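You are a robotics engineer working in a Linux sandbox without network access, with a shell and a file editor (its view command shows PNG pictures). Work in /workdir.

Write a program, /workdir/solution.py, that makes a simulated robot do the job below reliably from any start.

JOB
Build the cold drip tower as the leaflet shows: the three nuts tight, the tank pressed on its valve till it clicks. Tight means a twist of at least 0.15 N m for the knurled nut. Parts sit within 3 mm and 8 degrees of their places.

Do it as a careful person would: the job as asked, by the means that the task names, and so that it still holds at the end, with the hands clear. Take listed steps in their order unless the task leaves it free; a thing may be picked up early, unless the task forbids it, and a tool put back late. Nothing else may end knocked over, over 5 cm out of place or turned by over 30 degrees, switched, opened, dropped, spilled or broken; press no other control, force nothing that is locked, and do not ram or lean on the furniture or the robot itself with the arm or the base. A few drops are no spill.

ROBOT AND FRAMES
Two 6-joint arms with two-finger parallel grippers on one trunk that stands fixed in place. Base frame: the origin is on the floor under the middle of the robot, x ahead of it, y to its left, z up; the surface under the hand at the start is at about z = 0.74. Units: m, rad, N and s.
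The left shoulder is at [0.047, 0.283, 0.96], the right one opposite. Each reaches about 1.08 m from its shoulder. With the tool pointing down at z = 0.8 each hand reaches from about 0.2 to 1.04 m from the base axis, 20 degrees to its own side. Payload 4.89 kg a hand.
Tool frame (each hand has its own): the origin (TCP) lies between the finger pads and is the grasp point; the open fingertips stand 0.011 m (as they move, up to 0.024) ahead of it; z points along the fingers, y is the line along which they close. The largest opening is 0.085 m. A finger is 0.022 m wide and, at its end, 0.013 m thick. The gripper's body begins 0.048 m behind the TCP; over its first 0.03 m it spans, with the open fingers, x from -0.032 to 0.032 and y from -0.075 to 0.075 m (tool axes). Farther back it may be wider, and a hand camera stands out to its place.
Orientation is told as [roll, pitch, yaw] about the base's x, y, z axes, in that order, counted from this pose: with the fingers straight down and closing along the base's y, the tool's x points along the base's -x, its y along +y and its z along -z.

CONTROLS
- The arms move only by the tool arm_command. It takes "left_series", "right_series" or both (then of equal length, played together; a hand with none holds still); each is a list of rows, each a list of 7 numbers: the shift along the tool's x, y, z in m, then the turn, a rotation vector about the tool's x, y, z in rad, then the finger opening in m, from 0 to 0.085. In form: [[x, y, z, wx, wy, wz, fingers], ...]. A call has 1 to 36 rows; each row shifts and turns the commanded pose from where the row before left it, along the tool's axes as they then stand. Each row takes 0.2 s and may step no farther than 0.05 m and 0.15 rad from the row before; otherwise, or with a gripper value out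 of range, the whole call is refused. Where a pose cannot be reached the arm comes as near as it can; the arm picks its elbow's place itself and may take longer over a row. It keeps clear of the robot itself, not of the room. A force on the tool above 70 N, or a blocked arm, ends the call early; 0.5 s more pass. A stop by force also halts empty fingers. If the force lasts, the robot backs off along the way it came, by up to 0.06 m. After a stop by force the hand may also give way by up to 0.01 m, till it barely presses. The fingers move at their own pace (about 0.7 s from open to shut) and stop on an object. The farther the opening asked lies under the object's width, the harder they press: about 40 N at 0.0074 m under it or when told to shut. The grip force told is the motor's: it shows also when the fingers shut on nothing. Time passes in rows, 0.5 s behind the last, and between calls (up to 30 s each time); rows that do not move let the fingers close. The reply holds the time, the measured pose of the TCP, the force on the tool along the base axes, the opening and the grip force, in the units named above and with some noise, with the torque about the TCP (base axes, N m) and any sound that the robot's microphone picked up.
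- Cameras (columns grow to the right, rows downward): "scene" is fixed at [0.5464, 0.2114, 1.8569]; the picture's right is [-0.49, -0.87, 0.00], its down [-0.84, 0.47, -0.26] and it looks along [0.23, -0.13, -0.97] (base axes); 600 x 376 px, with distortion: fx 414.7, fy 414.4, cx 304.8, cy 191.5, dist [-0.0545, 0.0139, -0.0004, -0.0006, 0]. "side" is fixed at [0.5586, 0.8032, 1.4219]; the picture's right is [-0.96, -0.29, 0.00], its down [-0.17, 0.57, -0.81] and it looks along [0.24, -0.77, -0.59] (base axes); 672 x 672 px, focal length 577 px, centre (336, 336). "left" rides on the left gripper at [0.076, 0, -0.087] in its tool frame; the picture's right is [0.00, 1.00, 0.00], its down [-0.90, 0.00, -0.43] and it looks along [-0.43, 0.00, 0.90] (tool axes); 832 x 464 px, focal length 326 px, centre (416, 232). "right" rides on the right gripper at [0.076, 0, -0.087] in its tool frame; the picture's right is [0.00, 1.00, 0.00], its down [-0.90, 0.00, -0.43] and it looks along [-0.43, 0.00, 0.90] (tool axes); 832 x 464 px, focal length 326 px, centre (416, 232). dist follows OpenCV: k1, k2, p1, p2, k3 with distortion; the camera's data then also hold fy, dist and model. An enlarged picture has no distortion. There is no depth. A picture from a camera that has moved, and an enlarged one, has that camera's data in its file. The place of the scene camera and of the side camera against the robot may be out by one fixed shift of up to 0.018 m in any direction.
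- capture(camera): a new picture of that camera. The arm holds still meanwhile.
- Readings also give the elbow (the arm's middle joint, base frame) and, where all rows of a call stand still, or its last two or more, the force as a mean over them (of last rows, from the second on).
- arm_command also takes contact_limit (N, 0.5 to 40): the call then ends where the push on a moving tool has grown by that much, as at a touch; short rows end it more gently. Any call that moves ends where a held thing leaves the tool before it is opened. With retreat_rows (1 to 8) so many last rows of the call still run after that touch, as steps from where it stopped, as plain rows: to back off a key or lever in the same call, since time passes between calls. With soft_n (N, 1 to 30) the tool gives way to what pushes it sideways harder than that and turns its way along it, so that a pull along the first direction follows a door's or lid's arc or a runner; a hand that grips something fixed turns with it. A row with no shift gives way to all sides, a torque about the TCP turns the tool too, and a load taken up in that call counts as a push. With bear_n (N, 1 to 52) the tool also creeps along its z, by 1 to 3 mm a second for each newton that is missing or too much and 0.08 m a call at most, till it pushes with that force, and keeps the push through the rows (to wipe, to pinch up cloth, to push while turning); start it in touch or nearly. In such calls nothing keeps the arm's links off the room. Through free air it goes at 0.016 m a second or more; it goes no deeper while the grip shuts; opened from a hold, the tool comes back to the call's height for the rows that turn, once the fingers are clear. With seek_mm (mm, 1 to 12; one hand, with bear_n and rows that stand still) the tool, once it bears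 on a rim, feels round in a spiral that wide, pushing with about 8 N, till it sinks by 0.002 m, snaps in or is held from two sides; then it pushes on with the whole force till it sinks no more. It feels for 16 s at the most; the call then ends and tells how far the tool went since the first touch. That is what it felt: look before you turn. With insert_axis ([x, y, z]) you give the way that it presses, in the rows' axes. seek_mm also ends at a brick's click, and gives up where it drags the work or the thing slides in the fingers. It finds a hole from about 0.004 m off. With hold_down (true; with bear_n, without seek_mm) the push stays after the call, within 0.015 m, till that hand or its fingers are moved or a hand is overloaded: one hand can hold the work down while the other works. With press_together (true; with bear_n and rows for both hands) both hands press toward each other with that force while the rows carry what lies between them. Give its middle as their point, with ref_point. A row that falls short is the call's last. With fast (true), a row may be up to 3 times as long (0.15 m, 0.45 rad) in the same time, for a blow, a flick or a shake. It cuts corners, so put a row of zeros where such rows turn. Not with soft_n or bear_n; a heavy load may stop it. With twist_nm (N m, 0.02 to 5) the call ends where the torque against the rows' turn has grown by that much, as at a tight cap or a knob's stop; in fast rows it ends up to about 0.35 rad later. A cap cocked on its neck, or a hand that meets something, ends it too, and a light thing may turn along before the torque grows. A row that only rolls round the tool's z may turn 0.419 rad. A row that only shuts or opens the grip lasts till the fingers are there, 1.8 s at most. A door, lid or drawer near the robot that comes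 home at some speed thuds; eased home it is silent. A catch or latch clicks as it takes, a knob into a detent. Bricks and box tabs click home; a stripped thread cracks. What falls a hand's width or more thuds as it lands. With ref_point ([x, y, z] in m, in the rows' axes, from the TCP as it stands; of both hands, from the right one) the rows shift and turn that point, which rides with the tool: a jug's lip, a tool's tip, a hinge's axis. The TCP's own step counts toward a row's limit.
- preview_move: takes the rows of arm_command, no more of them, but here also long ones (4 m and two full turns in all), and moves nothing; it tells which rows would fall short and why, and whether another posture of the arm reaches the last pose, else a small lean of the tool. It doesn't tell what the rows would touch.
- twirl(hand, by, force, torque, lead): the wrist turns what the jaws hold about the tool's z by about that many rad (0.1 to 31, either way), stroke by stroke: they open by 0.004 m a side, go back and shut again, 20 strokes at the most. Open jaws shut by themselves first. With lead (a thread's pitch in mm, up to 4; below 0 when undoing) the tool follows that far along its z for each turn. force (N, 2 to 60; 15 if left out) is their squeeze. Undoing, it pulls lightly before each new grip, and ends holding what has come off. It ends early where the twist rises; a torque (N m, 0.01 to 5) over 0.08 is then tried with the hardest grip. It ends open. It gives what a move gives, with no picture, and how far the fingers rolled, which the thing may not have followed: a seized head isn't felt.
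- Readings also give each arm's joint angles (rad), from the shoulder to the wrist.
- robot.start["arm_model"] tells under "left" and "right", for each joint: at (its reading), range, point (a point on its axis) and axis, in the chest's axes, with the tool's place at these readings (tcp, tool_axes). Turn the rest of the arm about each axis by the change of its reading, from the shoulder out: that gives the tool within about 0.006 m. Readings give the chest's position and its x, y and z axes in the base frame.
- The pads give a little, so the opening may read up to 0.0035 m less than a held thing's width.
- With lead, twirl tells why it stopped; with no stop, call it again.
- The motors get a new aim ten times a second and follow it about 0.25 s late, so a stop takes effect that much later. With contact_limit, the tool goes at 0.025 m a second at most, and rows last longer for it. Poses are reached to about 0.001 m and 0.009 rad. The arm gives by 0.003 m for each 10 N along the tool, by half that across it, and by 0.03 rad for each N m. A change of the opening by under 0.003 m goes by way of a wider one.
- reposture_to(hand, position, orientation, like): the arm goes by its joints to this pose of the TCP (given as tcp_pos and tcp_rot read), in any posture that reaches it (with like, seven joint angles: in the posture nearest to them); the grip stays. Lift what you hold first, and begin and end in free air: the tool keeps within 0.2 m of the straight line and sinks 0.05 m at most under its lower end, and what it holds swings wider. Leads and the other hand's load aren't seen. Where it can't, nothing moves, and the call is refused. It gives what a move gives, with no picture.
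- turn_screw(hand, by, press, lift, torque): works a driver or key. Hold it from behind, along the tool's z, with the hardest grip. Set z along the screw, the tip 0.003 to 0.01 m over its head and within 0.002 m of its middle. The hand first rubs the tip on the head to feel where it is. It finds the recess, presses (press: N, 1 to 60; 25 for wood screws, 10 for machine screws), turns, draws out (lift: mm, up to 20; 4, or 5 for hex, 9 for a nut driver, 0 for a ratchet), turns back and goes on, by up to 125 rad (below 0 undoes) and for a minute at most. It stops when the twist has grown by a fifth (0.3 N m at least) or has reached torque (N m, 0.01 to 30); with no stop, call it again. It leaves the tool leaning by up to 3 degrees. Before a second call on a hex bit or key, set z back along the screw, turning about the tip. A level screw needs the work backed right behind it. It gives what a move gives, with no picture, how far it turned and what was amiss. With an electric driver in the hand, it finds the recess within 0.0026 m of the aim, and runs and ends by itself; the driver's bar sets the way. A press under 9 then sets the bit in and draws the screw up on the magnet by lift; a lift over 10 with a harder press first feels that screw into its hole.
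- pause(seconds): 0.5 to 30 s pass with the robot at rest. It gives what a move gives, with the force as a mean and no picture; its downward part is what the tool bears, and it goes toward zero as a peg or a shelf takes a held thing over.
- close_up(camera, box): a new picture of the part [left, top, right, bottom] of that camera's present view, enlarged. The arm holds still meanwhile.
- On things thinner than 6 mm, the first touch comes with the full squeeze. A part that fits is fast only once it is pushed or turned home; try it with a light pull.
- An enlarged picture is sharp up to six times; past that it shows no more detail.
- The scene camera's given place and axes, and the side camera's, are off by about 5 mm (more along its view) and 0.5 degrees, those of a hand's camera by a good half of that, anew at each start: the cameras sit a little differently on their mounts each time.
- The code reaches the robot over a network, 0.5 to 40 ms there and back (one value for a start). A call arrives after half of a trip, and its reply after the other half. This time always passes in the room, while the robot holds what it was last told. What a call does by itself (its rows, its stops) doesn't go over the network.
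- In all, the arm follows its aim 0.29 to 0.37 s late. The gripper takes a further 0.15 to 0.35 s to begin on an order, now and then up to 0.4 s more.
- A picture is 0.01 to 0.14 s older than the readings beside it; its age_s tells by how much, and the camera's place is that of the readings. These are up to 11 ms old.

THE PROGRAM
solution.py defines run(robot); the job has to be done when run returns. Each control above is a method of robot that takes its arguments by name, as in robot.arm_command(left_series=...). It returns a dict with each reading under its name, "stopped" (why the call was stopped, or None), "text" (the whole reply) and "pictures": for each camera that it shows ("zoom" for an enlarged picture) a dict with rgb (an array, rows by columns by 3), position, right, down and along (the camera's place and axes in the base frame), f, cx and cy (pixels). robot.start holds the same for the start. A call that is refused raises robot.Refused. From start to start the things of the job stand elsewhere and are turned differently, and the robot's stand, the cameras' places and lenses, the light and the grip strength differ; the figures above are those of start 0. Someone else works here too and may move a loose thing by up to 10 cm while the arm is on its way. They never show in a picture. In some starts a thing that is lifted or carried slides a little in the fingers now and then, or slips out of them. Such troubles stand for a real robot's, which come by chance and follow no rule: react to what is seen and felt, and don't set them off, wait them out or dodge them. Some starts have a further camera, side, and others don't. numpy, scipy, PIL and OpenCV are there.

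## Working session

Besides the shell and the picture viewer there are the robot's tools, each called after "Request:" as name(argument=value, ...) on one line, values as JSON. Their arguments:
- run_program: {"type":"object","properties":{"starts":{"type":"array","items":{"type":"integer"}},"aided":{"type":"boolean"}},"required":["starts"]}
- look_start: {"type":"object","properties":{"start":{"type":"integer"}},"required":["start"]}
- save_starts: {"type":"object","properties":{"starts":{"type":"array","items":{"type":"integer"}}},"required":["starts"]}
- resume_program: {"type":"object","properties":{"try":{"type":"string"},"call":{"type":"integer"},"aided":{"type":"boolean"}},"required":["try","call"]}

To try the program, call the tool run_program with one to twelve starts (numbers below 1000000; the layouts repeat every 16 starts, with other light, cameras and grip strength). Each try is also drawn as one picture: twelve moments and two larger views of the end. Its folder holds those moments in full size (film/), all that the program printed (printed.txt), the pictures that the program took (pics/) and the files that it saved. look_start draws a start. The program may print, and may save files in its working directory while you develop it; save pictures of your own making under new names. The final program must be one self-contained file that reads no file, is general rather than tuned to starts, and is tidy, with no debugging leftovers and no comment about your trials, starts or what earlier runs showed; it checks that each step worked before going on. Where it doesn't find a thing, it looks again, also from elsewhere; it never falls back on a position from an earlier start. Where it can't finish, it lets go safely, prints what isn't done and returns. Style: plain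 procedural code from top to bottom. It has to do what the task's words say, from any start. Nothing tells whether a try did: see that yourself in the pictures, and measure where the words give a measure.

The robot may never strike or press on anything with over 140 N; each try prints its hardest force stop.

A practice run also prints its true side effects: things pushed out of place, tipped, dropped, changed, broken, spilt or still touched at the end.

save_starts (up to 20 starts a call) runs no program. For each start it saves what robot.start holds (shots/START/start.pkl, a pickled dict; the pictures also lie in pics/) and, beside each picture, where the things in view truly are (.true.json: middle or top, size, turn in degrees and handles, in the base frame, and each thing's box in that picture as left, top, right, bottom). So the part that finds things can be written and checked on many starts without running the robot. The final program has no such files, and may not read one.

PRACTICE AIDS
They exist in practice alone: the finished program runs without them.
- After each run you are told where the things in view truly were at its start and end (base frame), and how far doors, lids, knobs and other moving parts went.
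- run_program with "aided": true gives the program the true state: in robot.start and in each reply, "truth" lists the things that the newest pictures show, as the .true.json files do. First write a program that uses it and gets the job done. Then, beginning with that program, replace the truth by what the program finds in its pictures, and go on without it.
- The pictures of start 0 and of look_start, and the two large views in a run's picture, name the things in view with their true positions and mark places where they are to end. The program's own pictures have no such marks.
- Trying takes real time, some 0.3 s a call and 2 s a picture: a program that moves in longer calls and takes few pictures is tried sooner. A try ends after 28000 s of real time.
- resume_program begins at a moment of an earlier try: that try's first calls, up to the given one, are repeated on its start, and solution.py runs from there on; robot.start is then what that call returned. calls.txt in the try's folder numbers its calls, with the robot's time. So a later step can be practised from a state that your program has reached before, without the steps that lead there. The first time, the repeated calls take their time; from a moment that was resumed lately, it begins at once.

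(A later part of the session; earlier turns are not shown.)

```bash
cd /workdir/dev; cat p4_look.py p4b_find.py p5_grasp.py
```

```text
# ---------------------------------------------------------------- taking pictures

WIDTH, HEIGHT, FOCAL = 832, 464, 326.4


def hand_shape(gap):
    """The gripper as prisms in the tool frame, to tell what it hides."""
    y, z = gap / 2 / MM, fingertip(gap) / MM
    shape = [slab(19, 40, 1, -90, -47), disc(39, -290, -90)]
    for side in (1, -1):
        shape += [slab(12, 7.5, 1, z - 38, z + 1, (0, side * (y + 6.3))), slab(19, 17, 1, z - 62, z - 38, (0, side * (y + 14))),
                  slab(19, y / 2 + 3, 1, -70, z - 52, (0, side * (y / 2 + 10))), slab(15, 9, 1, -90, -31, (0, side * 68))]
    return shape


def picture_of(job, hand, reply):
    """The picture in a reply, with the pose of its camera and of both grippers."""
    data = reply['pictures'].get('zoom') or reply['pictures'][hand]
    frame = Rotation.from_matrix(np.column_stack([data['right'], data['down'], data['along']])).as_matrix()
    return {'camera': on_mount((np.array(data['position']), frame), job.mount[hand]), 'f': data['f'], 'cx': data['cx'], 'cy': data['cy'],
            'hand': hand, 'tool': tool_pose(job, hand), 'image': cv2.GaussianBlur(data['rgb'].astype(np.float32), (0, 0), 0.7),
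            'hands': [(hand_shape(job.reply[name + '_finger_gap']), tool_pose(job, name)) for name in SIDE]}


def capture(job, hand):
    return picture_of(job, hand, job.robot.capture(camera=hand))


def look(job, hand, points, border=0.008):
    """An enlarged picture from a hand's camera that takes in these points and a border round them."""
    local = placed(inverse(chain(tool_pose(job, hand), CAMERA)), points)
    size = np.array([WIDTH, HEIGHT])
    pixels = np.clip(local[:, :2] / np.maximum(local[:, 2:], 0.02) * FOCAL + size / 2, 0, size)
    box = size * np.clip(((np.ptp(pixels, axis=0) + 2 * border * FOCAL / max(local[:, 2].mean(), 0.05)) / size).max(), 1 / 6, 1)
    corner = np.clip((pixels.min(0) + pixels.max(0) - box) / 2, 0, size - box)
    return picture_of(job, hand, job.robot.close_up(camera=hand, box=[int(v) for v in (*corner, *(corner + box))]))


def points_of(thing, pose=None):
    return placed(pose or thing.pose, shape_balls(thing.shape)[:, :3])


def viewpoints(point, elevations, distances):
    """Tool poses whose camera sees the point from all round."""
    poses = []
    for heading in np.radians(np.arange(-150, 151, 12)):
        for elevation in np.radians(elevations):
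            sight = np.array([np.cos(heading) * np.cos(elevation), np.sin(heading) * np.cos(elevation), -np.sin(elevation)])
            for aside in (0.3, 0.6):
                frame = tool_frame(heading, np.pi / 2 - elevation - aside)
                poses += [(point - sight * distance - frame @ CAMERA[0], frame) for distance in distances]
    return poses


def watch(job, hand, point, elevations, distances, wish, skip=(), other=None):
    """Brings a hand's camera to where it sees the point freely. wish rates the directions from which it may look."""
    other = other or arm_now(job, OTHER[hand])
    poses = [job.aim[hand]] + viewpoints(point, elevations, distances)
    postures = postures_of(hand, poses)
    room, spare = clearance(job, hand, postures, hand_balls(OPEN), other=other)
    cameras = [chain(pose, CAMERA) for pose in poses]
    back = np.array([camera[0] for camera in cameras]) - point
    ray = point + unit(back)[:, None] * np.linspace(0.025, 0.25, 16)[:, None]
    free = np.minimum(room_distance(job, ray, skip).min(1),
                      (cdist(ray.reshape(-1, 3), other[0]) - other[1]).min(1).reshape(len(ray), -1).min(1))
    cost = 2 * np.clip(1 - free / 0.012, 0, 2) - wish(unit(back)) + np.linalg.norm(back, axis=1) + 0.3 * np.clip(1 - room / 0.05, 0, 1)
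    cost += 0.5 * travel_length(postures - postures[0]) + 0.25 * (np.arange(len(poses)) > 0)
    cost[(room < 0.022) | (spare < 0.005)] = np.inf
    local = placed(inverse(cameras[0]), point)
    elevation = np.degrees(np.arcsin(unit(back[0])[2]))
    if (np.abs(local[:2]) > np.array([0.4, 0.38]) * local[2]).any() or not min(elevations) - 6 < elevation < max(elevations) + 8 \
            or not 0.8 * min(distances) < local[2] < 1.15 * max(distances):
        cost[0] = np.inf
    job.gap[hand] = OPEN
    for k in np.argsort(cost)[:3]:
        if np.isfinite(cost[k]) and (k == 0 or travel(job, hand, poses[k])):
            return True
    return False


# ---------------------------------------------------------------- finding the parts

# the prisms of a part that show its colour, and that colour against the table's: log red/green, log blue/green, log brightness
COLOURS = {
    'base': ([0], (-0.17, -0.11, -0.25)),
    'dark deck': ([0], (0.35, -0.27, -0.7)),
    'pale deck': ([0], (0.22, -0.42, -0.2)),
    'dark leg': ([0], (0.4, -0.35, -1.3)),
    'pale leg': ([0], (0.26, -0.5, -0.55)),
    'cup': ([0], (0.53, -1.1, -1.05)),
    'carafe': ([1], (-0.6, -0.8, -0.7)),
    'tank': ([1], (-0.33, 0.22, -0.75)),
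    'lid': ([1], (0.36, -0.29, -0.85)),
    'valve': ([2, 3], (0.23, -0.95, -0.5)),
    'nut': ([1], (0.24, -0.9, -0.45)),
    'plate': ([1], (0, 0, 0.2)),
    'sieve': ([0, 2], (0, 0, -0.1)),
}
# the leans in which a part that has fallen over comes to rest
LYING = {'carafe': (90, 180), 'tank': (90, 180), 'cup': (97, 80, 180), 'sieve': (104,), 'dark leg': (90,), 'pale leg': (90,),
         'nut': (90, 57, 180), 'valve': (90, 64, 133, 180)}
TRAY_COLOUR = (-0.14, 0.17, -0.55)
SURE, SEEN = 0.68, 0.55  # the quality that a fit needs in a search, and where the part is expected
CELL = 0.004
GRID = np.stack(np.meshgrid(np.arange(0.604, 1.2, CELL), np.arange(-0.58, 0.58, CELL), TABLE, indexing='ij'), -1)[:, :, 0]


def cells_near(point, radius):
    return np.linalg.norm((GRID - point)[..., :2], axis=2) < radius


def at_cells(values, points):
    """The values of a map over the grid under these points."""
    cells = np.clip(np.round((points[..., :2] - GRID[0, 0, :2]) / CELL).astype(int), 0, np.array(values.shape) - 1)
    return values[cells[..., 0], cells[..., 1]]


def log_colours(rgb):
    red, green, blue = np.moveaxis(np.log(rgb + 6), -1, 0)
    return np.stack([red - green, blue - green, green], -1)


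def table_colour(pictures):
    """The colour that a camera gives the table, which is the brightest large thing in its wide pictures."""
    points = GRID[:100:4, ::4].reshape(-1, 3)
    colours = np.vstack([log_colours(sample(p['image'], project(p, points[in_view(p, points, [])])[None])[0]) for p in pictures])
    return np.median(colours[colours[:, 2] > np.percentile(colours[:, 2], 60)], 0)


def likeness(job, picture, colour):
    """How well each pixel matches a colour, from 0 to 1."""
    if 'colours' not in picture:
        picture['colours'] = log_colours(picture['image']) - job.white[picture['hand']]
    spread = 0.045 + 0.16 * np.hypot(colour[0], colour[1])
    off = (picture['colours'] - np.float32(colour)) / np.float32([spread, spread, 0.8])
    return np.exp(-0.5 * (off ** 2).sum(2))


def roughness(picture):
    light = np.log(picture['image'][..., 1] + 10)
    return np.clip(cv2.GaussianBlur(np.abs(light - cv2.GaussianBlur(light, (0, 0), 2)), (0, 0), 1.5) / 0.03, 0, 1)


def masked(picture, values, blockers):
    """Two layers: the values of a picture's pixels where none of the blockers shows, and 1 there; elsewhere both are 0."""
    mask = np.ones(picture['image'].shape[:2], np.uint8)
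    for shape, pose in blockers + picture['hands']:
        for prism in shape:
            rim = perimeter(prism)[::4]
            points = placed(pose, np.column_stack([np.tile(rim, (2, 1)), np.repeat(prism[6:], len(rim))]))
            points = points[placed(inverse(picture['camera']), points)[:, 2] > 0.02]
            if prism[0] != HOLE and len(points) > 2:
                cv2.fillConvexPoly(mask, cv2.convexHull(project(picture, points).astype(np.int32)), 0)
    mask = cv2.erode(mask, np.ones((5, 5), np.uint8))
    return np.dstack([values * mask, mask]).astype(np.float32)


def mean_over_views(pictures, maps, points):
    """For each group of points: the mean of the masked maps at their pixels. It counts less where little is seen."""
    total = 0
    for picture, layers in zip(pictures, maps):
        pixels = project(picture, points.reshape(-1, *points.shape[-2:]))
        total = total + np.vstack([cv2.remap(layers, part[..., 0], part[..., 1], cv2.INTER_LINEAR).mean(1)
                                   for part in np.array_split(pixels, 1 + len(pixels) // 30000)])
    return (total[:, 0] / (total[:, 1] + 0.25)).reshape(points.shape[:-2])


def blockers_of(job, but=()):
    return [(thing.shape, thing.pose) for thing in job.things if thing.pose is not None and all(thing is not other for other in but)]


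def resting_poses(thing, lean):
    """The poses in which a part can rest with this lean on the table or on a tray, relative to its spot on the table."""
    yaws = np.radians(np.arange(0, 360, 12)) if thing.name in ANGULAR[:3] or 0 < lean < 180 else [0]
    return [shifted(resting(thing, np.radians(lean), yaw), z * UP) for z in ((0.003, 0.021) if 'deck' in thing.name else (0.002,)) for yaw in yaws]


def colour_points(thing):
    """Points of a part that show its colour."""
    prisms, points = COLOURS[thing.name][0], []
    for prism in (thing.shape[k] for k in prisms):
        rim = outline(prism)[0]
        rim = rim[np.linspace(0, len(rim), 24 // len(prisms), endpoint=False).astype(int)] - prism[1:3]
        inset = 1 if thing.name in ('carafe', 'plate') else max(0.7, 1 - 0.006 / prism[3])
        points.append(np.column_stack([rim * inset + prism[1:3], np.resize(np.linspace(*prism[6:], 11)[1::2], len(rim))]))
    return np.vstack(points)


def candidates(job, pictures, thing, rests, allowed):
    """The poses in which the part's colour points fall best on its colour, with their scores, the best first."""
    points = colour_points(thing)
    maps = [likeness(job, picture, COLOURS[thing.name][1]) for picture in pictures]
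    if thing.name in ('plate', 'sieve'):
        maps = [values ** 0.125 * roughness(picture) for values, picture in zip(maps, pictures)]
    maps = [masked(picture, values, blockers_of(job, [thing])) for picture, values in zip(pictures, maps)]
    middle, reach = points.mean(0), np.ptp(points[:, :2], axis=0).max() / 2
    rough = mean_over_views(pictures, maps, GRID[:, :, None] + placed(rests[0], middle)[2] * UP)
    rough = ndimage.uniform_filter(rough, 1 + 2 * int(reach / CELL + 0.5)) * allowed
    spots = GRID.reshape(-1, 3)[np.argsort(-rough, axis=None)[:300 if len(rests) > 1 else 2000]]
    rests = [shifted(rest, -(rest[1] @ middle) * [1, 1, 0]) for rest in rests]
    scores = mean_over_views(pictures, maps, spots[:, None] + np.array([placed(rest, points) for rest in rests])[:, None])
    found = []
    for k, spot in zip(*np.unravel_index(np.argsort(-scores, axis=None)[:3000], scores.shape)):
        if len(found) < 8 and scores[k, spot] > 0.05 and all(
                np.linalg.norm(spots[spot] - spots[other]) > max(reach, 0.015) or np.trace(rests[k][1].T @ rests[j][1]) < 2.4
                for j, other in found):
            found.append((k, spot))
    return [(scores[k, spot], shifted(rests[k], spots[spot])) for k, spot in found]


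def refit(job, pictures, thing, pose, shift, lean, spin):
    """Fits a part that is about at this pose. A round part keeps its turn."""
    spread = [shift, shift, shift, lean, lean, spin * (thing.name in ANGULAR)]
    return fit(pictures, thing.shape, pose, spread, blockers_of(job, [thing]), pose[1], pose[0] + pose[1] @ middle_of(thing))


def find(job, pictures, thing, allowed, leans=(0,), close=()):
    """The best fit of a part that rests with one of these leans in the allowed cells. It is fitted in the close pictures, if any."""
    allowed = allowed & (parts_distance(job, GRID + 0.015 * UP, [thing]) > 0.004)
    best, worth = SimpleNamespace(quality=0), 0
    for lean in leans:
        for score, pose in candidates(job, pictures, thing, resting_poses(thing, lean), allowed):
            if score > worth:
                found = refit(job, close or pictures, thing, pose, *((4 * MM, 0.15, 0.07) if 0 < lean < 180 else (3 * MM, 0.02, 0.07)))
                if found.quality ** 2 * score > worth:
                    best, worth = found, found.quality ** 2 * score
    if worth:
        spins = (0, -0.52, 0.52) if thing.name == 'dark leg' else (0,)
        again = max((refit(job, close or pictures, thing, chain(best.pose, upright(0, 0, 0, spin)), 2 * MM, 0.03, 0.02 + 0.3 * max(spins))
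                     for spin in spins), key=lambda one: one.quality)
        best = again if again.quality > best.quality - 0.02 else best
    return best


# ---------------------------------------------------------------- choosing how to hold a part

# the width between the fingers (for a deck: where the inner finger bears), the height of the pads' lowest corner,
# and the tilts of the tool that suit the part
TILTS = (0, 15, 30, 38, 45, 50, 57)
GRIPS = {
    'base': (70.5, 19.8, (0, 12, 25, 40)),
    'carafe': (57.5, 48, TILTS),
    'dark leg': (10, 101, TILTS),
    'dark deck': (20.9, -5, TILTS),
    'cup': (46, 46, TILTS),
    'sieve': (12, 41, TILTS),
    'plate': (14, 10, TILTS),
    'pale leg': (20, 58, TILTS),
    'pale deck': (6.8, 5.5, (45,)),
    'nut': (24, 2.5, TILTS),
    'valve': (32, 17, TILTS),
    'tank': (58, 48, TILTS),
    'lid': (14, 10.5, TILTS),
}
# for a part that has fallen over: the width between the fingers, where on its axis they close, and the hand's heading against that axis
FALLEN_GRIPS = {
    'carafe': [(57.5, 62, 0)],
    'tank': [(58, 62, 0)],
    'cup': [(46, 58, 0)],
    'sieve': [(12, 48, 0)],
    'dark leg': [(20, 82, 0), (20, 50, 0), (20, 20, 0)],
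    'pale leg': [(20, 70, 0), (20, 45, 0), (20, 20, 0)],
    'nut': [(24, 18, 0), (16, 8, 90), (21, 8, 75), (24, 8, 60), (26, 12, 15), (26, 10, 30), (26, 9, 45)],
    'valve': [(32, 37, 0), (32, 26, 0)],
}
DECK_EDGES = (73.1, 69, 38.9, 69)


def tool_frame(heading, tilt):
    return turn(UP * heading) @ turn([0, -tilt, 0]) @ FINGERS_DOWN


def grasp_option(at, heading, tilt, low, width, slack, shift):
    """A way to hold a part: the tool's pose in the part's frame, the width held, and the opening to come down with."""
    frame = tool_frame(heading, tilt)
    middle = np.array([at[0], at[1], low + 0.011 * (np.cos(tilt) + abs(np.sin(tilt)))])
    return SimpleNamespace(pose=(middle - (fingertip(width) - 0.011) * frame[:, 2] + shift, frame),
                           cost=abs(tilt) + 0.1 * (tilt < 0) + 100 * np.linalg.norm(shift), width=width, opening=min(width + 2 * slack, OPEN))


def fallen_options(thing):
    """The ways to hold a part that lies on its side or stands on its head, with the pads just off the floor."""
    axis, floor, options = thing.pose[1][:, 2], max(points_of(thing)[:, 2].min(), TABLE), []
    on_head = axis[2] < -0.9
    grips = [grip for grip in FALLEN_GRIPS[thing.name] if abs(axis[2]) < 0.3 or not grip[2]]
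    for rank, (width, along, skew) in enumerate(grips):
        middle = placed(thing.pose, UP * along * MM)
        headings = np.arange(0, 360, 15) if on_head else np.unique(np.array([skew, -skew, 180 + skew, 180 - skew]) % 360)
        for tilt in np.radians(TILTS + tuple(-tilt for tilt in TILTS[1:])):
            low = max(middle[2] - 0.011 * (np.cos(tilt) + abs(np.sin(tilt))), floor + 0.003)
            for heading in np.arctan2(axis[1], axis[0]) + np.radians(headings):
                options.append(grasp_option(middle, heading, tilt, low, width * MM, 6 * MM, 0))
                options[-1].pose = chain(inverse(thing.pose), options[-1].pose)
                options[-1].cost += rank
    return options


def grasp_options(thing):
    """Round parts are held across their middle; a deck is held between its middle hole and an edge."""
    if lean_of(thing.pose) > 0.8:
        return fallen_options(thing)
    width, low, tilts = GRIPS[thing.name]
    low = max(low, 1.5) if thing.pose[0][2] < TABLE + 0.015 else low
    tilts, options = np.radians(sorted(set(tilts) | {-tilt for tilt in tilts})), []
    for tilt in tilts:
        if 'deck' in thing.name:
            slack, shift = (2, 0.5) if thing.name == 'pale deck' else (5, 0)
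            for quarter, edge in enumerate(DECK_EDGES):
                way = turn(UP * quarter * np.pi / 2)[:, 1] * MM
                options += [grasp_option(way * (edge + width) / 2, quarter * np.pi / 2 + flip, tilt, low * MM,
                                         (edge - width) * MM, slack * MM, way * shift) for flip in (0, np.pi)]
        else:
            count = 4 if thing.name == 'dark leg' else 24
            shifts = (0, min(0.3 * width, 8) * MM) if tilt > 0.9 else (0,)
            slack = 5 if thing.name in ('base', 'nut') else 9
            options += [grasp_option((0, 0), heading, tilt, low * MM, width * MM, slack * MM, -shift * turn(UP * heading)[:, 0])
                        for heading in np.arange(count) * 2 * np.pi / count for shift in shifts]
    if thing.name == 'base':  # it is heavy, and swings unless the fingers close nearly in line with its centre of mass
        for option in options:
            option.cost += 4 * option.pose[1][0, 1] ** 2
    return options


def hover_height(thing):
    """How far over its grasp the open hand is well clear of the part."""
    return max(bounds(thing.shape)[7] - GRIPS[thing.name][1] * MM + 0.02, 0.045)


def pose_costs(job, hand, poses, opening, rise, skip):
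    """How awkward each tool pose is, together with the way straight up from it; infinite where it can't be done."""
    postures = postures_of(hand, [shifted(pose, UP * rise * k) for pose in poses for k in (0, 0.5, 1)])
    centres, radii, spare = body_balls(hand, postures, hand_balls(opening))
    spare = spare.reshape(-1, 3).min(1)
    costs, good = np.full(len(poses), np.inf), spare > 0.002
    if good.any():
        room = (room_distance(job, centres[np.repeat(good, 3)], skip) - radii).reshape(good.sum(), 3, -1)
        crowding = (np.clip(1 - room / 0.025, 0, 1) ** 2).max(1) @ np.where(radii > 0.008, 1.0, 0.03)
        lowest = centres[::3][good]
        on_rim = at_cells(job.rims, lowest) & (lowest[..., 2] - radii < TABLE + 0.011)
        cost = crowding + 0.6 * on_rim.sum(1) + np.clip(1 - spare[good] / 0.035, 0, 1) + 0.1 * np.abs(postures[::3, 6][good])
        costs[good] = np.where((room - np.where(radii > 0.008, 4 * MM, 0)).min((1, 2)) > -0.5 * MM, cost, np.inf)
    return costs


def best_placing(job, hand, thing, grasp, width, place):
    """The cost and the pose of the best of a part's turns at its place, when held with this tool pose."""
    poses = [chain(place.pose, upright(0, 0, 0, 2 * np.pi * k / place.turns)) for k in range(place.turns)]
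    tools = [shifted(chain(pose, grasp), UP * place.fall) for pose in poses]
    costs = pose_costs(job, hand, tools, min(width + 0.008, OPEN), max(place.depth + 0.012 - place.fall, 0.03), [thing])
    costs[[lean_of((None, -frame)) > place.tilt + 0.1 for _, frame in tools]] = np.inf
    return costs.min(), poses[costs.argmin()]


def choose_grasp(job, thing, place=None):
    """The hand and the grasp that suit both the part where it is and its place, or None."""
    options, best = grasp_options(thing), (np.inf, None)
    skip = [] if thing.name == 'base' else [thing]
    for hand in SIDE:
        costs = np.full(len(options), np.inf)
        for opening in {option.opening for option in options}:
            same = [k for k, option in enumerate(options) if option.opening == opening]
            poses = [chain(thing.pose, options[k].pose) for k in same]
            costs[same] = pose_costs(job, hand, poses, opening, hover_height(thing), skip)
        costs += [option.cost for option in options]
        for at, frame in thing.barred:
            if np.linalg.norm(at - thing.pose[0]) < 0.15:
                costs += [2 * (frame[:, 1] @ thing.pose[1] @ option.pose[1][:, 1]) ** 4 for option in options]
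        tried = set()
        for k in np.argsort(costs):
            kind = tuple(np.round([options[k].width, options[k].pose[0][2], *options[k].pose[1][2]], 3))
            if costs[k] >= best[0] or (place and place.turns == 24 and kind in tried):
                continue
            tried.add(kind)
            total = costs[k] + (best_placing(job, hand, thing, options[k].pose, options[k].width, place)[0] if place else 0)
            if total < best[0]:
                best = total, (hand, options[k])
    return best[1]
```

```bash
cd /workdir/dev; cat p6_survey.py p8_steps.py; cat dbg.py x1.py
```

```text
# ---------------------------------------------------------------- surveying the table

# where each hand takes its wide pictures: x, y, heading, tilt
STATIONS = {'left': [(0.68, 0.36, 0, 0), (0.74, 0.36, -1.2, 0), (0.74, 0.16, 0, 0), (0.86, 0.12, 0, 0.3)],
            'right': [(0.74, -0.16, 0, 0), (0.92, -0.32, 0, 0.3), (0.74, -0.36, 1.2, 0), (0.68, -0.36, 0, 0)]}
PADS = [slab(0.01, 2.68, 0.005, -26.2, 8.2, (10.8, 47.53 * side)) for side in (1, -1)]
MOUNT_SPREAD = np.array([3, 3, 4, 5, 5, 5]) * MM


def stand_back(job, hand):
    """Takes an empty hand out of the way."""
    goal = np.array([0.52, 0.36 * SIDE[hand], 1.05]), FINGERS_DOWN
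    if np.linalg.norm(job.aim[hand][0] - goal[0]) > 0.01:
        travel(job, hand, goal, rest=0)


def take_round(job, ahead=0.0):
    """Wide pictures of the whole table, from both hands."""
    pictures = []
    for hand in SIDE:
        stand_back(job, OTHER[hand])
        job.gap[hand] = OPEN
        for x, y, heading, tilt in STATIONS[hand]:
            if travel(job, hand, (np.array([x + ahead, y, 1.08 - abs(ahead)]), tool_frame(heading, tilt))):
                pictures.append(capture(job, hand))
    return pictures


def calibrate(job, pictures, fits=()):
    """Finds how the cameras sit on their mounts, from the open finger pads in the pictures and from the fits of parts."""
    pads = []
    for hand in SIDE:
        found = []
        for picture in pictures:
            if picture['hand'] == hand:
                eye, axes = picture['camera']
                found.append(fit([dict(picture, hands=[])], PADS, picture['tool'], MOUNT_SPREAD, axes=axes, pivot=eye))
                found[-1].pose = picture['tool']
        pads += [one for one in found if one.quality > max(other.quality for other in found) - 0.07]
    errors = adjust(pads + list(fits), [np.zeros(6)] * len(pads) + [[0.01, 0.01, 0.01, 0.03, 0.03, 0.03]] * len(fits), MOUNT_SPREAD)
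    for hand in SIDE:
        job.mount[hand] = job.mount[hand] + errors[hand]
    for picture in pictures:
        picture['camera'] = on_mount(picture['camera'], errors[picture['hand']])


def named(job, name):
    return [thing for thing in job.things if thing.name == name]


def on_ground(job, pictures, maps):
    """For each cell of the grid: the mean of the pictures' maps there."""
    maps = [masked(picture, values, blockers_of(job)) for picture, values in zip(pictures, maps)]
    return mean_over_views(pictures, maps, GRID[:, :, None] + 0.003 * UP)


def bare_table(job, pictures):
    return on_ground(job, pictures, [likeness(job, picture, (0, 0, -0.2)) ** 0.3 for picture in pictures]) > 0.45


def rectangle(border):
    return cv2.boxPoints(cv2.minAreaRect(border)).round().astype(np.int32)


def filled_out(cells, least, hull):
    """The hulls of those patches of cells that have at least this area."""
    hulls = np.zeros(cells.shape, np.uint8)
    for border in cv2.findContours(ndimage.binary_opening(cells, iterations=2).astype(np.uint8), cv2.RETR_EXTERNAL, cv2.CHAIN_APPROX_NONE)[0]:
        if cv2.contourArea(border) * CELL ** 2 > least:
            cv2.fillConvexPoly(hulls, hull(border), 1)
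    return hulls > 0


def table_top(job, leaflet):
    """The cells of the table, without those behind this x on the leaflet's side."""
    return job.on_table & ((GRID[..., 0] < leaflet) | (GRID[..., 1] < 0.04))


def map_ground(job, pictures):
    """For each cell of the grid: how far the bare table reaches round it, how far the flat floor of a tray, and whether it is a rim."""
    table = bare_table(job, pictures)
    tray = on_ground(job, pictures, [likeness(job, picture, TRAY_COLOUR) ** 0.5 * (1 - roughness(picture)) for picture in pictures]) > 0.3
    tray &= ~table
    floors = tray.copy()
    for thing in job.things:
        local, ground = placed(inverse(thing.pose), GRID), table if thing.pose[0][2] < TABLE + 0.012 else floors
        ground |= np.min([prism_distance(prism[:6] + (-1, 1), local) for prism in thing.shape], 0) < 0.012
    floors = filled_out(floors, 0.003, rectangle)
    table &= (GRID[..., 0] < 1.0) & ~ndimage.binary_dilation(floors, iterations=2)
    job.rims = ndimage.binary_dilation(floors, iterations=4) & ~floors
    job.table_room, job.tray_room = (CELL * ndimage.distance_transform_edt(np.pad(ndimage.median_filter(bare, 3), 1))[1:-1, 1:-1]
                                     for bare in (table, tray))


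def survey(job):
    """Finds all parts, and where the table and the trays are bare."""
    pictures = take_round(job)
    calibrate(job, pictures)
    job.white = {hand: table_colour([picture for picture in pictures if picture['hand'] == hand]) for hand in SIDE}
    job.on_table = filled_out(bare_table(job, pictures), 0.05, cv2.convexHull)
    fits = []
    for thing in job.things:
        fits.append(find(job, pictures, thing, table_top(job, 1.015)))
        thing.pose = fits[-1].pose if fits[-1].quality > SURE else None
    calibrate(job, pictures, [found for thing, found in zip(job.things, fits) if thing.pose is not None])
    for thing, found in zip(job.things, fits):
        thing.pose = thing.pose and found.pose
    for thing in job.things:
        if thing.pose is None:
            look_again(job, thing)
    for legs in named(job, 'dark leg'), named(job, 'pale leg'):
        legs.sort(key=lambda leg: leg.pose[0][1])
        row = legs[-1].pose[0] - legs[0].pose[0]
        for leg in legs:
            leg.pose = upright(*leg.pose[0], np.arctan2(row[1], row[0]))
    map_ground(job, pictures)


def look_closely(job, thing):
    """Enlarged pictures of a part from two sides."""
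    middle, pictures = placed(thing.pose, middle_of(thing)), []
    hand = 'left' if middle[1] > 0 else 'right'
    stand_back(job, OTHER[hand])
    for side in (1, -1):
        if watch(job, hand, middle, (35, 50, 65), (0.22, 0.28, 0.34), lambda way: side * way[:, 1], [thing]):
            pictures.append(look(job, hand, points_of(thing), 0.02))
    return pictures


def look_again(job, thing):
    """Searches for a part that isn't where it was: standing near by, or else resting anywhere in any way."""
    job.searches += 1
    pictures, allowed, leans = [], table_top(job, 1.11), (0,) + LYING.get(thing.name, ())
    searches = [(cells_near(thing.pose[0], 0.13), (0,))] if thing.pose else []
    for ahead in (0, -0.05, 0.05) * (job.searches < 12):
        pictures += take_round(job, ahead)
        for cells, guesses in searches + [(True, leans)] * 2:
            thing.pose = None
            guess = find(job, pictures, thing, allowed & cells, guesses)
            if guess.quality > 0.4:
                thing.pose, near = guess.pose, cells_near(placed(guess.pose, colour_points(thing).mean(0)), 0.025)
                close = look_closely(job, thing)
                found = find(job, pictures, thing, near, leans, close)
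                if found.quality and close:
                    found.quality = np.mean([refit(job, [picture], thing, found.pose, 0.7 * MM, 0.015, 0.01).quality for picture in close])
                if found.quality > (SEEN if guess.quality > 0.8 else SURE):
                    thing.pose, points = found.pose, points_of(thing, found.pose)
                    job.leaflet = max(job.leaflet, points[points[:, 1] > 0.05, 0].max(initial=0))
                    return
                allowed &= ~near
    raise RuntimeError(f'the {thing.name} is nowhere to be seen')


# ---------------------------------------------------------------- making room

def spots_for(thing, rest, floors):
    """The poses in which a part would rest wholly on one of these floors, each a map of room and a height."""
    outside = np.unique(np.round(points_of(thing, rest)[:, :2] / CELL).astype(int), axis=0)
    cells = np.argwhere((np.abs(GRID[::3, ::3, 1]) < 0.5) & (GRID[::3, ::3, 0] < 0.9)) * 3
    poses = []
    for room, height in floors:
        under = np.clip(cells[:, None] + outside, 0, np.array(room.shape) - 1)
        poses += [shifted(rest, GRID[i, j] + UP * (height - TABLE)) for i, j in cells[room[under[..., 0], under[..., 1]].min(1) > 0.007]]
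    return poses


def gap_between(thing, pose, other):
    """About how far a part in this pose would be from another, seen from above."""
    points = placed(inverse(pose), points_of(other))
    return prism_distance(max(thing.shape, key=lambda prism: prism[3])[:6] + (-1, 1), points).min()


def put_down(job, thing, rest):
    """Brings a part to rest like this on a free spot that is easy to reach. Tells whether it did."""
    poses = spots_for(thing, rest, [(job.table_room, TABLE), (job.tray_room, TABLE + 0.005)])
    spots = np.array([placed(pose, middle_of(thing)) for pose in poses]).reshape(-1, 3) * [1, 1, 0] + UP * (TABLE + 0.021)
    size = max(prism[3] for prism in thing.shape) if lean_of(rest) < 1 else middle_of(thing)[2] + 0.02
    room = parts_distance(job, spots, [thing]) - size
    from_site = np.linalg.norm(spots - placed(job.site, [0, 0.015, 0.021]), axis=1) - size
    costs = 2 * np.clip(1 - room / 0.06, 0, 1) + 3 * np.clip(1 - from_site / 0.2, 0, 1) + 5 * np.abs(spots[:, 0] - 0.72)
    costs += np.linalg.norm(spots - thing.pose[0], axis=1)
    tried = []
    for k in np.argsort(costs):
        if room[k] > 0.012 and from_site[k] > 0.1 and len(tried) < 8 and all(np.linalg.norm(spots[k] - spot) > 0.06 for spot in tried):
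            tried.append(spots[k])
            there = SimpleNamespace(**dict(vars(thing), pose=poses[k]))
            if lean_of(rest) < 1 or choose_grasp(job, there, place_at(upright(*spots[k, :2], TABLE + 0.005), 24)):
                if move(job, thing, place_at(poses[k], 1 if 'deck' in thing.name else 24)):
                    return True
    return False


def set_aside(job, thing):
    """Stands a part on a free spot; one that has fallen and can't be stood up as it lies is laid there. Tells whether it was."""
    if not holds(job, thing) and choose_grasp(job, thing) is None:
        return False
    rests = [upright(0, 0, 0, yaw_of(thing.pose))]
    if thing.name in LYING:
        rests += [shifted(resting(thing, np.radians(LYING[thing.name][0]), yaw), 0.005 * UP) for yaw in (np.pi, np.pi / 2, -np.pi / 2)]
    return any(put_down(job, thing, rest) for rest in rests)


def awkward_parts(job, steps, site):
    """The parts that would be under the base or out of the hands' reach, if the tower were built on this site."""
    base, poses = job.things[0], [thing.pose for thing in job.things]
    awkward = [thing for thing, _ in steps if gap_between(base, site, thing) < 0.012]
    base.pose = site
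    for thing in awkward:
        thing.pose = None
    for thing, place in steps:
        if thing.pose is not None and choose_grasp(job, thing) is None:
            awkward.append(thing)
        thing.pose = seat_of(place)
    for thing, pose in zip(job.things, poses):
        thing.pose = pose
    return awkward


def nut_reach(site):
    """The reach to spare for a hand that comes straight down on the farthest nut of a tower on this site."""
    over = [(placed(site, np.array([*POSTS[0], 290]) * MM), FINGERS_DOWN)]
    return max(body_balls(hand, postures_of(hand, over), np.zeros((1, 4)))[2][0] for hand in SIDE)


def choose_site(job, steps):
    """A pose for the base where both hands can work on the tower, and the parts that must make way for it."""
    base, options = job.things[0], []
    sites = [pose for pose in spots_for(base, upright(0, 0, 0, -np.pi / 2), [(job.table_room, TABLE)])
             if pose[0][0] > 0.675 and abs(pose[0][1]) < 0.25 and nut_reach(pose) > 0.012]
    costs = np.zeros(len(sites))
    for k, site in enumerate(sites):
        costs[k] = 4 * abs(site[0][0] - 0.735) + 3 * abs(site[0][1] - 0.04)
        for thing, _ in steps:
            away = thing.pose[0] - site[0]
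            if abs(away[1]) < 0.2:
                gap = gap_between(base, site, thing)
                crowding = 1 if gap < 0.012 else 0.6 * max(1 - gap / 0.08, away[0] > 0 and abs(away[1]) < 0.09)
                costs[k] += crowding * (3 if thing.name == 'valve' or 'deck' in thing.name else 1)
    for k in np.argsort(costs):
        if len(options) < 3 and all(np.linalg.norm(sites[k][0] - site[0]) > 0.03 for site, _ in options):
            options.append((sites[k], awkward_parts(job, steps, sites[k])))
            if not options[-1][1]:
                break
    if not options:
        raise RuntimeError('there is no room for the tower')
    return min(options, key=lambda option: sum(3 if thing.name == 'valve' or 'deck' in thing.name else 1 for thing in option[1]))


# ---------------------------------------------------------------- the steps of the leaflet

def leaflet_steps(job):
    """Each part with its place, in the order of the leaflet."""
    base, carafe, dark_deck, cup, sieve, plate, pale_deck, valve, tank, lid = (named(job, name)[0] for name in (
        'base', 'carafe', 'dark deck', 'cup', 'sieve', 'plate', 'pale deck', 'valve', 'tank', 'lid'))
    dark_legs, pale_legs = (sorted(named(job, name), key=lambda leg: -leg.pose[0][1]) for name in ('dark leg', 'pale leg'))
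    steps = [(carafe, place_on([base], 20, 6.2, 6))]
    steps += [(leg, place_on([base], 20, 14, 12, 4, post)) for leg, post in zip(dark_legs, POSTS)]
    steps += [(dark_deck, place_on(dark_legs, 100, 24, 4, 1)), (cup, place_on([dark_deck], -14.3, 24.3, 5)),
              (sieve, place_on([cup], 4.3, 61.7, 3, fall=22)), (plate, place_on([cup], 60, 6, 4))]
    steps += [(leg, place_on([under], 110, 14, 12, 4, tilt=0.3)) for leg, under in zip(pale_legs, dark_legs)]
    steps += [(pale_deck, place_on(pale_legs, 85, 22, 4, 1))]
    steps += [(nut, place_on([leg], 102, 5, 3, short=3.7)) for nut, leg in zip(named(job, 'nut'), pale_legs)]
    return steps + [(valve, place_on([pale_deck], -10.4, 20.4, 5, fall=5)), (tank, place_on([valve], 32, 9.6, 8, short=4)),
                    (lid, place_on([tank], 72.8, 5.8, 4))]


def build(job):
    survey(job)
    base, steps = job.things[0], leaflet_steps(job)
    job.site, awkward = choose_site(job, steps)
    for thing, place in [(base, place_at(job.site, 1))] + steps:
        awkward = [other for other in awkward if other is not thing and not set_aside(job, other)]
        for attempt in range(4):
            if move(job, thing, place):
                break
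            if attempt == 3 or not set_aside(job, thing):
                raise RuntimeError(f'the {thing.name} does not go into its place')
        if thing.name == 'nut':
            tighten(job, thing, named(job, 'pale deck')[0])
        if thing.name == 'tank':
            press_home(job, thing, place)
        thing.built = True
        print(f'The {thing.name} is in place.')


def run(robot):
    names = [name for name in COLOURS for _ in range(3 if name in ('dark leg', 'pale leg', 'nut') else 1)]
    job = SimpleNamespace(robot=robot, reply=robot.start, searches=0, leaflet=1.03, clicked=set(),
                          gap={hand: OPEN for hand in SIDE}, mount={hand: np.zeros(6) for hand in SIDE},
                          things=[SimpleNamespace(name=name, shape=SHAPES[name], pose=None, hand=None, built=False, barred=[]) for name in names])
    job.aim = {hand: tool_pose(job, hand) for hand in SIDE}
    try:
        build(job)
    except (RuntimeError, robot.Refused) as trouble:
        print(f'Stopped: {trouble}. Not in place:', ', '.join(thing.name for thing in job.things if not thing.built))
    for thing in job.things:
        if holds(job, thing):
            straight(job, thing.hand, shifted(job.aim[thing.hand], UP * (TABLE - 0.01 - thing.pose[0][2])), 0.004, contact_limit=3)
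            let_go(job, thing, thing.hand)
    for hand in SIDE:
        stand_back(job, hand)


import pickle, time, os, traceback
JOB = [None]
START = int(os.getcwd().split('start')[-1]) if 'start' in os.getcwd() else 0
NAMES={'tower base':'base','coffee carafe':'carafe','filter cup':'cup','filter sieve':'sieve','shower plate':'plate','drip valve':'valve','tank lid':'lid','knurled nut':'nut'}
def log(*a):
    with open('log.txt','a') as f: print('%4.0f'%(JOB[0].reply.get('time_s',0) if JOB[0] else 0),*a,file=f)
def mm(v,n=1): return '['+' '.join('%.*f'%(n,x*1000) for x in np.ravel(v))+']'
def ps(p): return '-' if p is None else '%s y%.1f l%.1f'%(mm(p[0]),np.degrees(yaw_of(p)),np.degrees(lean_of(p)))
def extra(r):
    return [l[:150] for l in r['text'].split('\n') if l and not l.startswith(('left_','right_','chest','time_s','left joints','right joints'))]
def brief(job,h,tag=''):
    st=job.reply
    log('   ',tag,h[0],mm(st[h+'_tcp_pos']),'F',st[h+'_wrist_force'],'T',st[h+'_wrist_torque'],'gap',st[h+'_finger_gap'],st[h+'_finger_force'],extra(st))
def truth(job,thing):
    ts=[t for t in TRUTH if NAMES.get(t['name'],t['name'])==thing.name]
    if not ts or thing.pose is None: return ''
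    t=min(ts,key=lambda t:np.linalg.norm(np.array(t['centre'])-thing.pose[0]-0.03*UP)); yaw=np.radians(t['yaw'])
    p=np.array([t['centre'][0],t['centre'][1],t['foot_top_z'][0]])-turn(UP*yaw)@[0,{'base':15.5,'dark deck':17.1,'pale deck':17.1}.get(thing.name,0)*MM,0]
    return 'TRUE%s y%.0f l%.0f'%(mm(p-thing.pose[0]),t['yaw'],t['tilt']) if np.linalg.norm(p-thing.pose[0])<0.03 else ''
def wrapf(name,after,before=None):
    f=globals()[name]
    def g(*a,**k):
        m=before(*a,**k) if before else None
        r=f(*a,**k); after(r,m,*a,**k); return r
    globals()[name]=g
Q=[]
wrapf('refit',lambda r,m,job,pics,thing,*a:Q.append('%s%.0f'%(thing.name[0],r.quality*100)))
wrapf('fit_held',lambda r,m,job,pics,thing:Q.append('H%.0f'%(r.quality*100)))
def _find(r,m,job,pics,thing,*a,**k): del Q[m:]; Q.append('%s%.0f'%(thing.name[0],r.quality*100))
wrapf('find',_find,lambda *a,**k:len(Q))
def qs():
    s=' '.join(Q); Q.clear(); return s
def _take(r,m,job,hand,reply,resync=False):
    JOB[0]=job
    e=[l for l in extra(reply) if ('heard' in l or 'left the tool' in l or 'short by' in l or ('stopped' in l and 'contact' not in l and 'as was asked' not in l))]
    if 'fingers rolled' in reply['text'] or ('as was asked' in reply['text'] and job.things[11].hand): brief(job,hand,'TW')
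    elif e: log('    !',hand,e)
wrapf('take_reply',_take)
def _survey(r,m,job):
    log('SURVEY',qs(),'cpu %.0f'%time.process_time(),mm(job.mount['left']),mm(job.mount['right']))
    pickle.dump(dict(things=[(t.name,t.pose) for t in job.things],mount=job.mount,white=job.white,on_table=job.on_table,table_room=job.table_room,tray_room=job.tray_room,rims=job.rims),open('survey.pkl','wb'))
wrapf('survey',_survey)
wrapf('choose_site',lambda r,m,job,steps:log('SITE',ps(r[0]),[t.name for t in r[1]],'cpu %.0f'%time.process_time()))
wrapf('move',lambda r,m,job,thing,place:log('  =>',r,thing.name,ps(thing.pose),'seat',mm(thing.pose[0]-seat_of(place)[0])),lambda job,thing,place:log('== MOVE',thing.name,ps(thing.pose),'to',ps(seat_of(place))))
wrapf('hover_over',lambda r,m,job,thing,hand,o:log('  hover',r,qs(),'d',mm(thing.pose[0]-m[0]),'l%.1f'%np.degrees(lean_of(thing.pose)),truth(job,thing)),lambda job,thing,hand,o:thing.pose)
wrapf('pick_up',lambda r,m,job,thing,hand,o:log('  pick',r,hand,'tilt %.0f w%.0f'%(np.degrees(lean_of((0,-(m[1]@o.pose[1])))),o.width*1000),qs(),'gap',job.reply[hand+'_finger_gap'],job.reply[hand+'_finger_force']),lambda job,thing,hand,o:thing.pose)
wrapf('travel',lambda r,m,job,hand,goal,**k:r or log('    ! travel failed',hand,mm(goal[0]),job.reply.get('stopped')))
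wrapf('watch',lambda r,m,*a,**k:r or log('    ! watch failed'))
wrapf('look_again',lambda r,m,job,thing:log('  look_again',thing.name,qs(),ps(thing.pose)))
PICS=[]
TRUTH=[]
DIS=[]
def _pic(r,m,job,hand,reply):
    TRUTH[:]=reply.get('truth',[])
wrapf('picture_of',_pic)
wrapf('look',lambda r,m,*a,**k:PICS.append(r))
NREC=[0]
def _measure(r,m,job,thing,place,hands):
    NREC[0]+=1; tgt=target_for(thing,place)
    log('  meas%d'%NREC[0],r,qs(),'moved',mm(thing.pose[0]-m[0][0]),'seat moved',mm(tgt[0]-m[1][0]),'off',mm(thing.pose[0]-tgt[0]),'y%.1f l%.1f'%(np.degrees(wrap(yaw_of(thing.pose)-yaw_of(tgt))),np.degrees(lean_of(thing.pose))),truth(job,thing))
    pickle.dump(dict(pics=[dict(p,image=cv2.imencode('.jpg',p['image'].round().astype(np.uint8),[1,95])[1]) for p in PICS[-len(hands):]],index=[t is thing for t in job.things].index(True),before=m[2],things=[(t.name,t.pose,t.hand) for t in job.things]),open('rec%03d.pkl'%NREC[0],'wb')); PICS.clear()
wrapf('measure',_measure,lambda job,thing,place,hands:(thing.pose,seat_of(place),[t.pose for t in job.things]))
wrapf('lower',lambda r,m,job,thing,place:log('  lower',mm(thing.pose[0]-seat_of(place)[0]),'from',mm(m),'F',job.reply.get((thing.hand or 'left')+'_wrist_force'),'stop' if job.reply['stopped'] else 'free'),lambda job,thing,place:thing.pose[0]-seat_of(place)[0])
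_run=run
def run(robot):
    try: _run(robot)
    except Exception: log(traceback.format_exc()); print('EXCEPTION')
    log('END cpu %.0f'%time.process_time())
class Counter:
    def __init__(s,robot): s.r=robot; s.n=0; s.start=robot.start; s.Refused=robot.Refused; s.last=0
    def __getattr__(s,name):
        def f(**k):
            s.n+=1; r=getattr(s.r,name)(**k)
            if name not in ('capture','close_up'): s.last=s.n
            return r
        return f
_run2=run
def run(robot): _run2(Counter(robot))
def dump_state(job,tag):
    d={k:v for k,v in vars(job).items() if k not in ('robot','reply')}
    pickle.dump(d,open('state%04d.pkl'%job.robot.last,'wb')); log('  STATE',job.robot.last,tag)
wrapf('move',lambda r,m,*a:None,lambda job,thing,place:dump_state(job,thing.name))


def yaws(job):
    tr=job.robot.capture(camera='scene').get('truth',[])
    return ' '.join('%s%.0f:%.0f'%(t['name'][0]+t['name'].split()[-1][0],t['centre'][1]*1000,t['yaw']) for t in tr if any(k in t['name'] for k in ('leg','pale deck')) and abs(t['centre'][1]-LEGY[0])<0.02)
NUTS=[0]; LEGY=[0]
def pressed(job,nut,hand,push):
    def roll(angle,**k):
        y0=yaw_of(tool_pose(job,hand)); r=straight(job,hand,chain(job.aim[hand],upright(0,0,0,angle)),0.02,rest=1,**k); job.aim[hand]=tool_pose(job,hand) if k else job.aim[hand]
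        if angle>-1 or k: brief(job,hand,'rolled %.1f'%np.degrees(wrap(yaw_of(tool_pose(job,hand))-y0))); log('   ',yaws(job))
        return r
    for stroke in range(4):
        r=postures_of(hand,[job.aim[hand]])[0,6]; log('  roll is %.2f'%r)
        grip(job,hand,nut.width+0.01); straight(job,hand,chain(job.aim[hand],upright(0,0,0,-1.2-r)))
        grip(job,hand,nut.width-0.011)
        if not stroke: roll(-0.11)
        straight(job,hand,job.aim[hand],rest=4,bear_n=push); job.aim[hand]=tool_pose(job,hand); brief(job,hand,'pressed')
        if roll(2.4,bear_n=push,twist_nm=0.06): break
    grip(job,hand,nut.width+0.01)
    return False
def tighten(job,nut,deck):
    push=(5,8,12)[(NUTS[0]+START)%3]; NUTS[0]+=1; LEGY[0]=nut.pose[0][1]
    log('== TIGHTEN push',push,yaws(job))
    post = min(POSTS, key=lambda at: np.linalg.norm(placed(deck.pose, np.array([*at, 0]) * MM) - nut.pose[0]))
    for _ in range(3):
        hand = close_in(job, nut, 0, 3.5 * MM)
        height = job.aim[hand][0][2]
        tight = twirl(job, hand) or twirl(job, hand) or log('   ',yaws(job)) or pressed(job,nut,hand,push) or twirl(job, hand)
        sunk = height - job.aim[hand][0][2]
        nut.pose = shifted(nut.pose, -UP * min(sunk,6.5*MM) * tight)
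        if (sits_after(job, nut, place_on([deck], 10.5, 0, 0, at=post), hand) or sunk > 4.5 * MM) and tight:
            log('  => tight',yaws(job)); return
    raise RuntimeError('a nut does not come tight')
wrapf('press_home',lambda r,m,job,t,p:log('  clicked',job.clicked))
```

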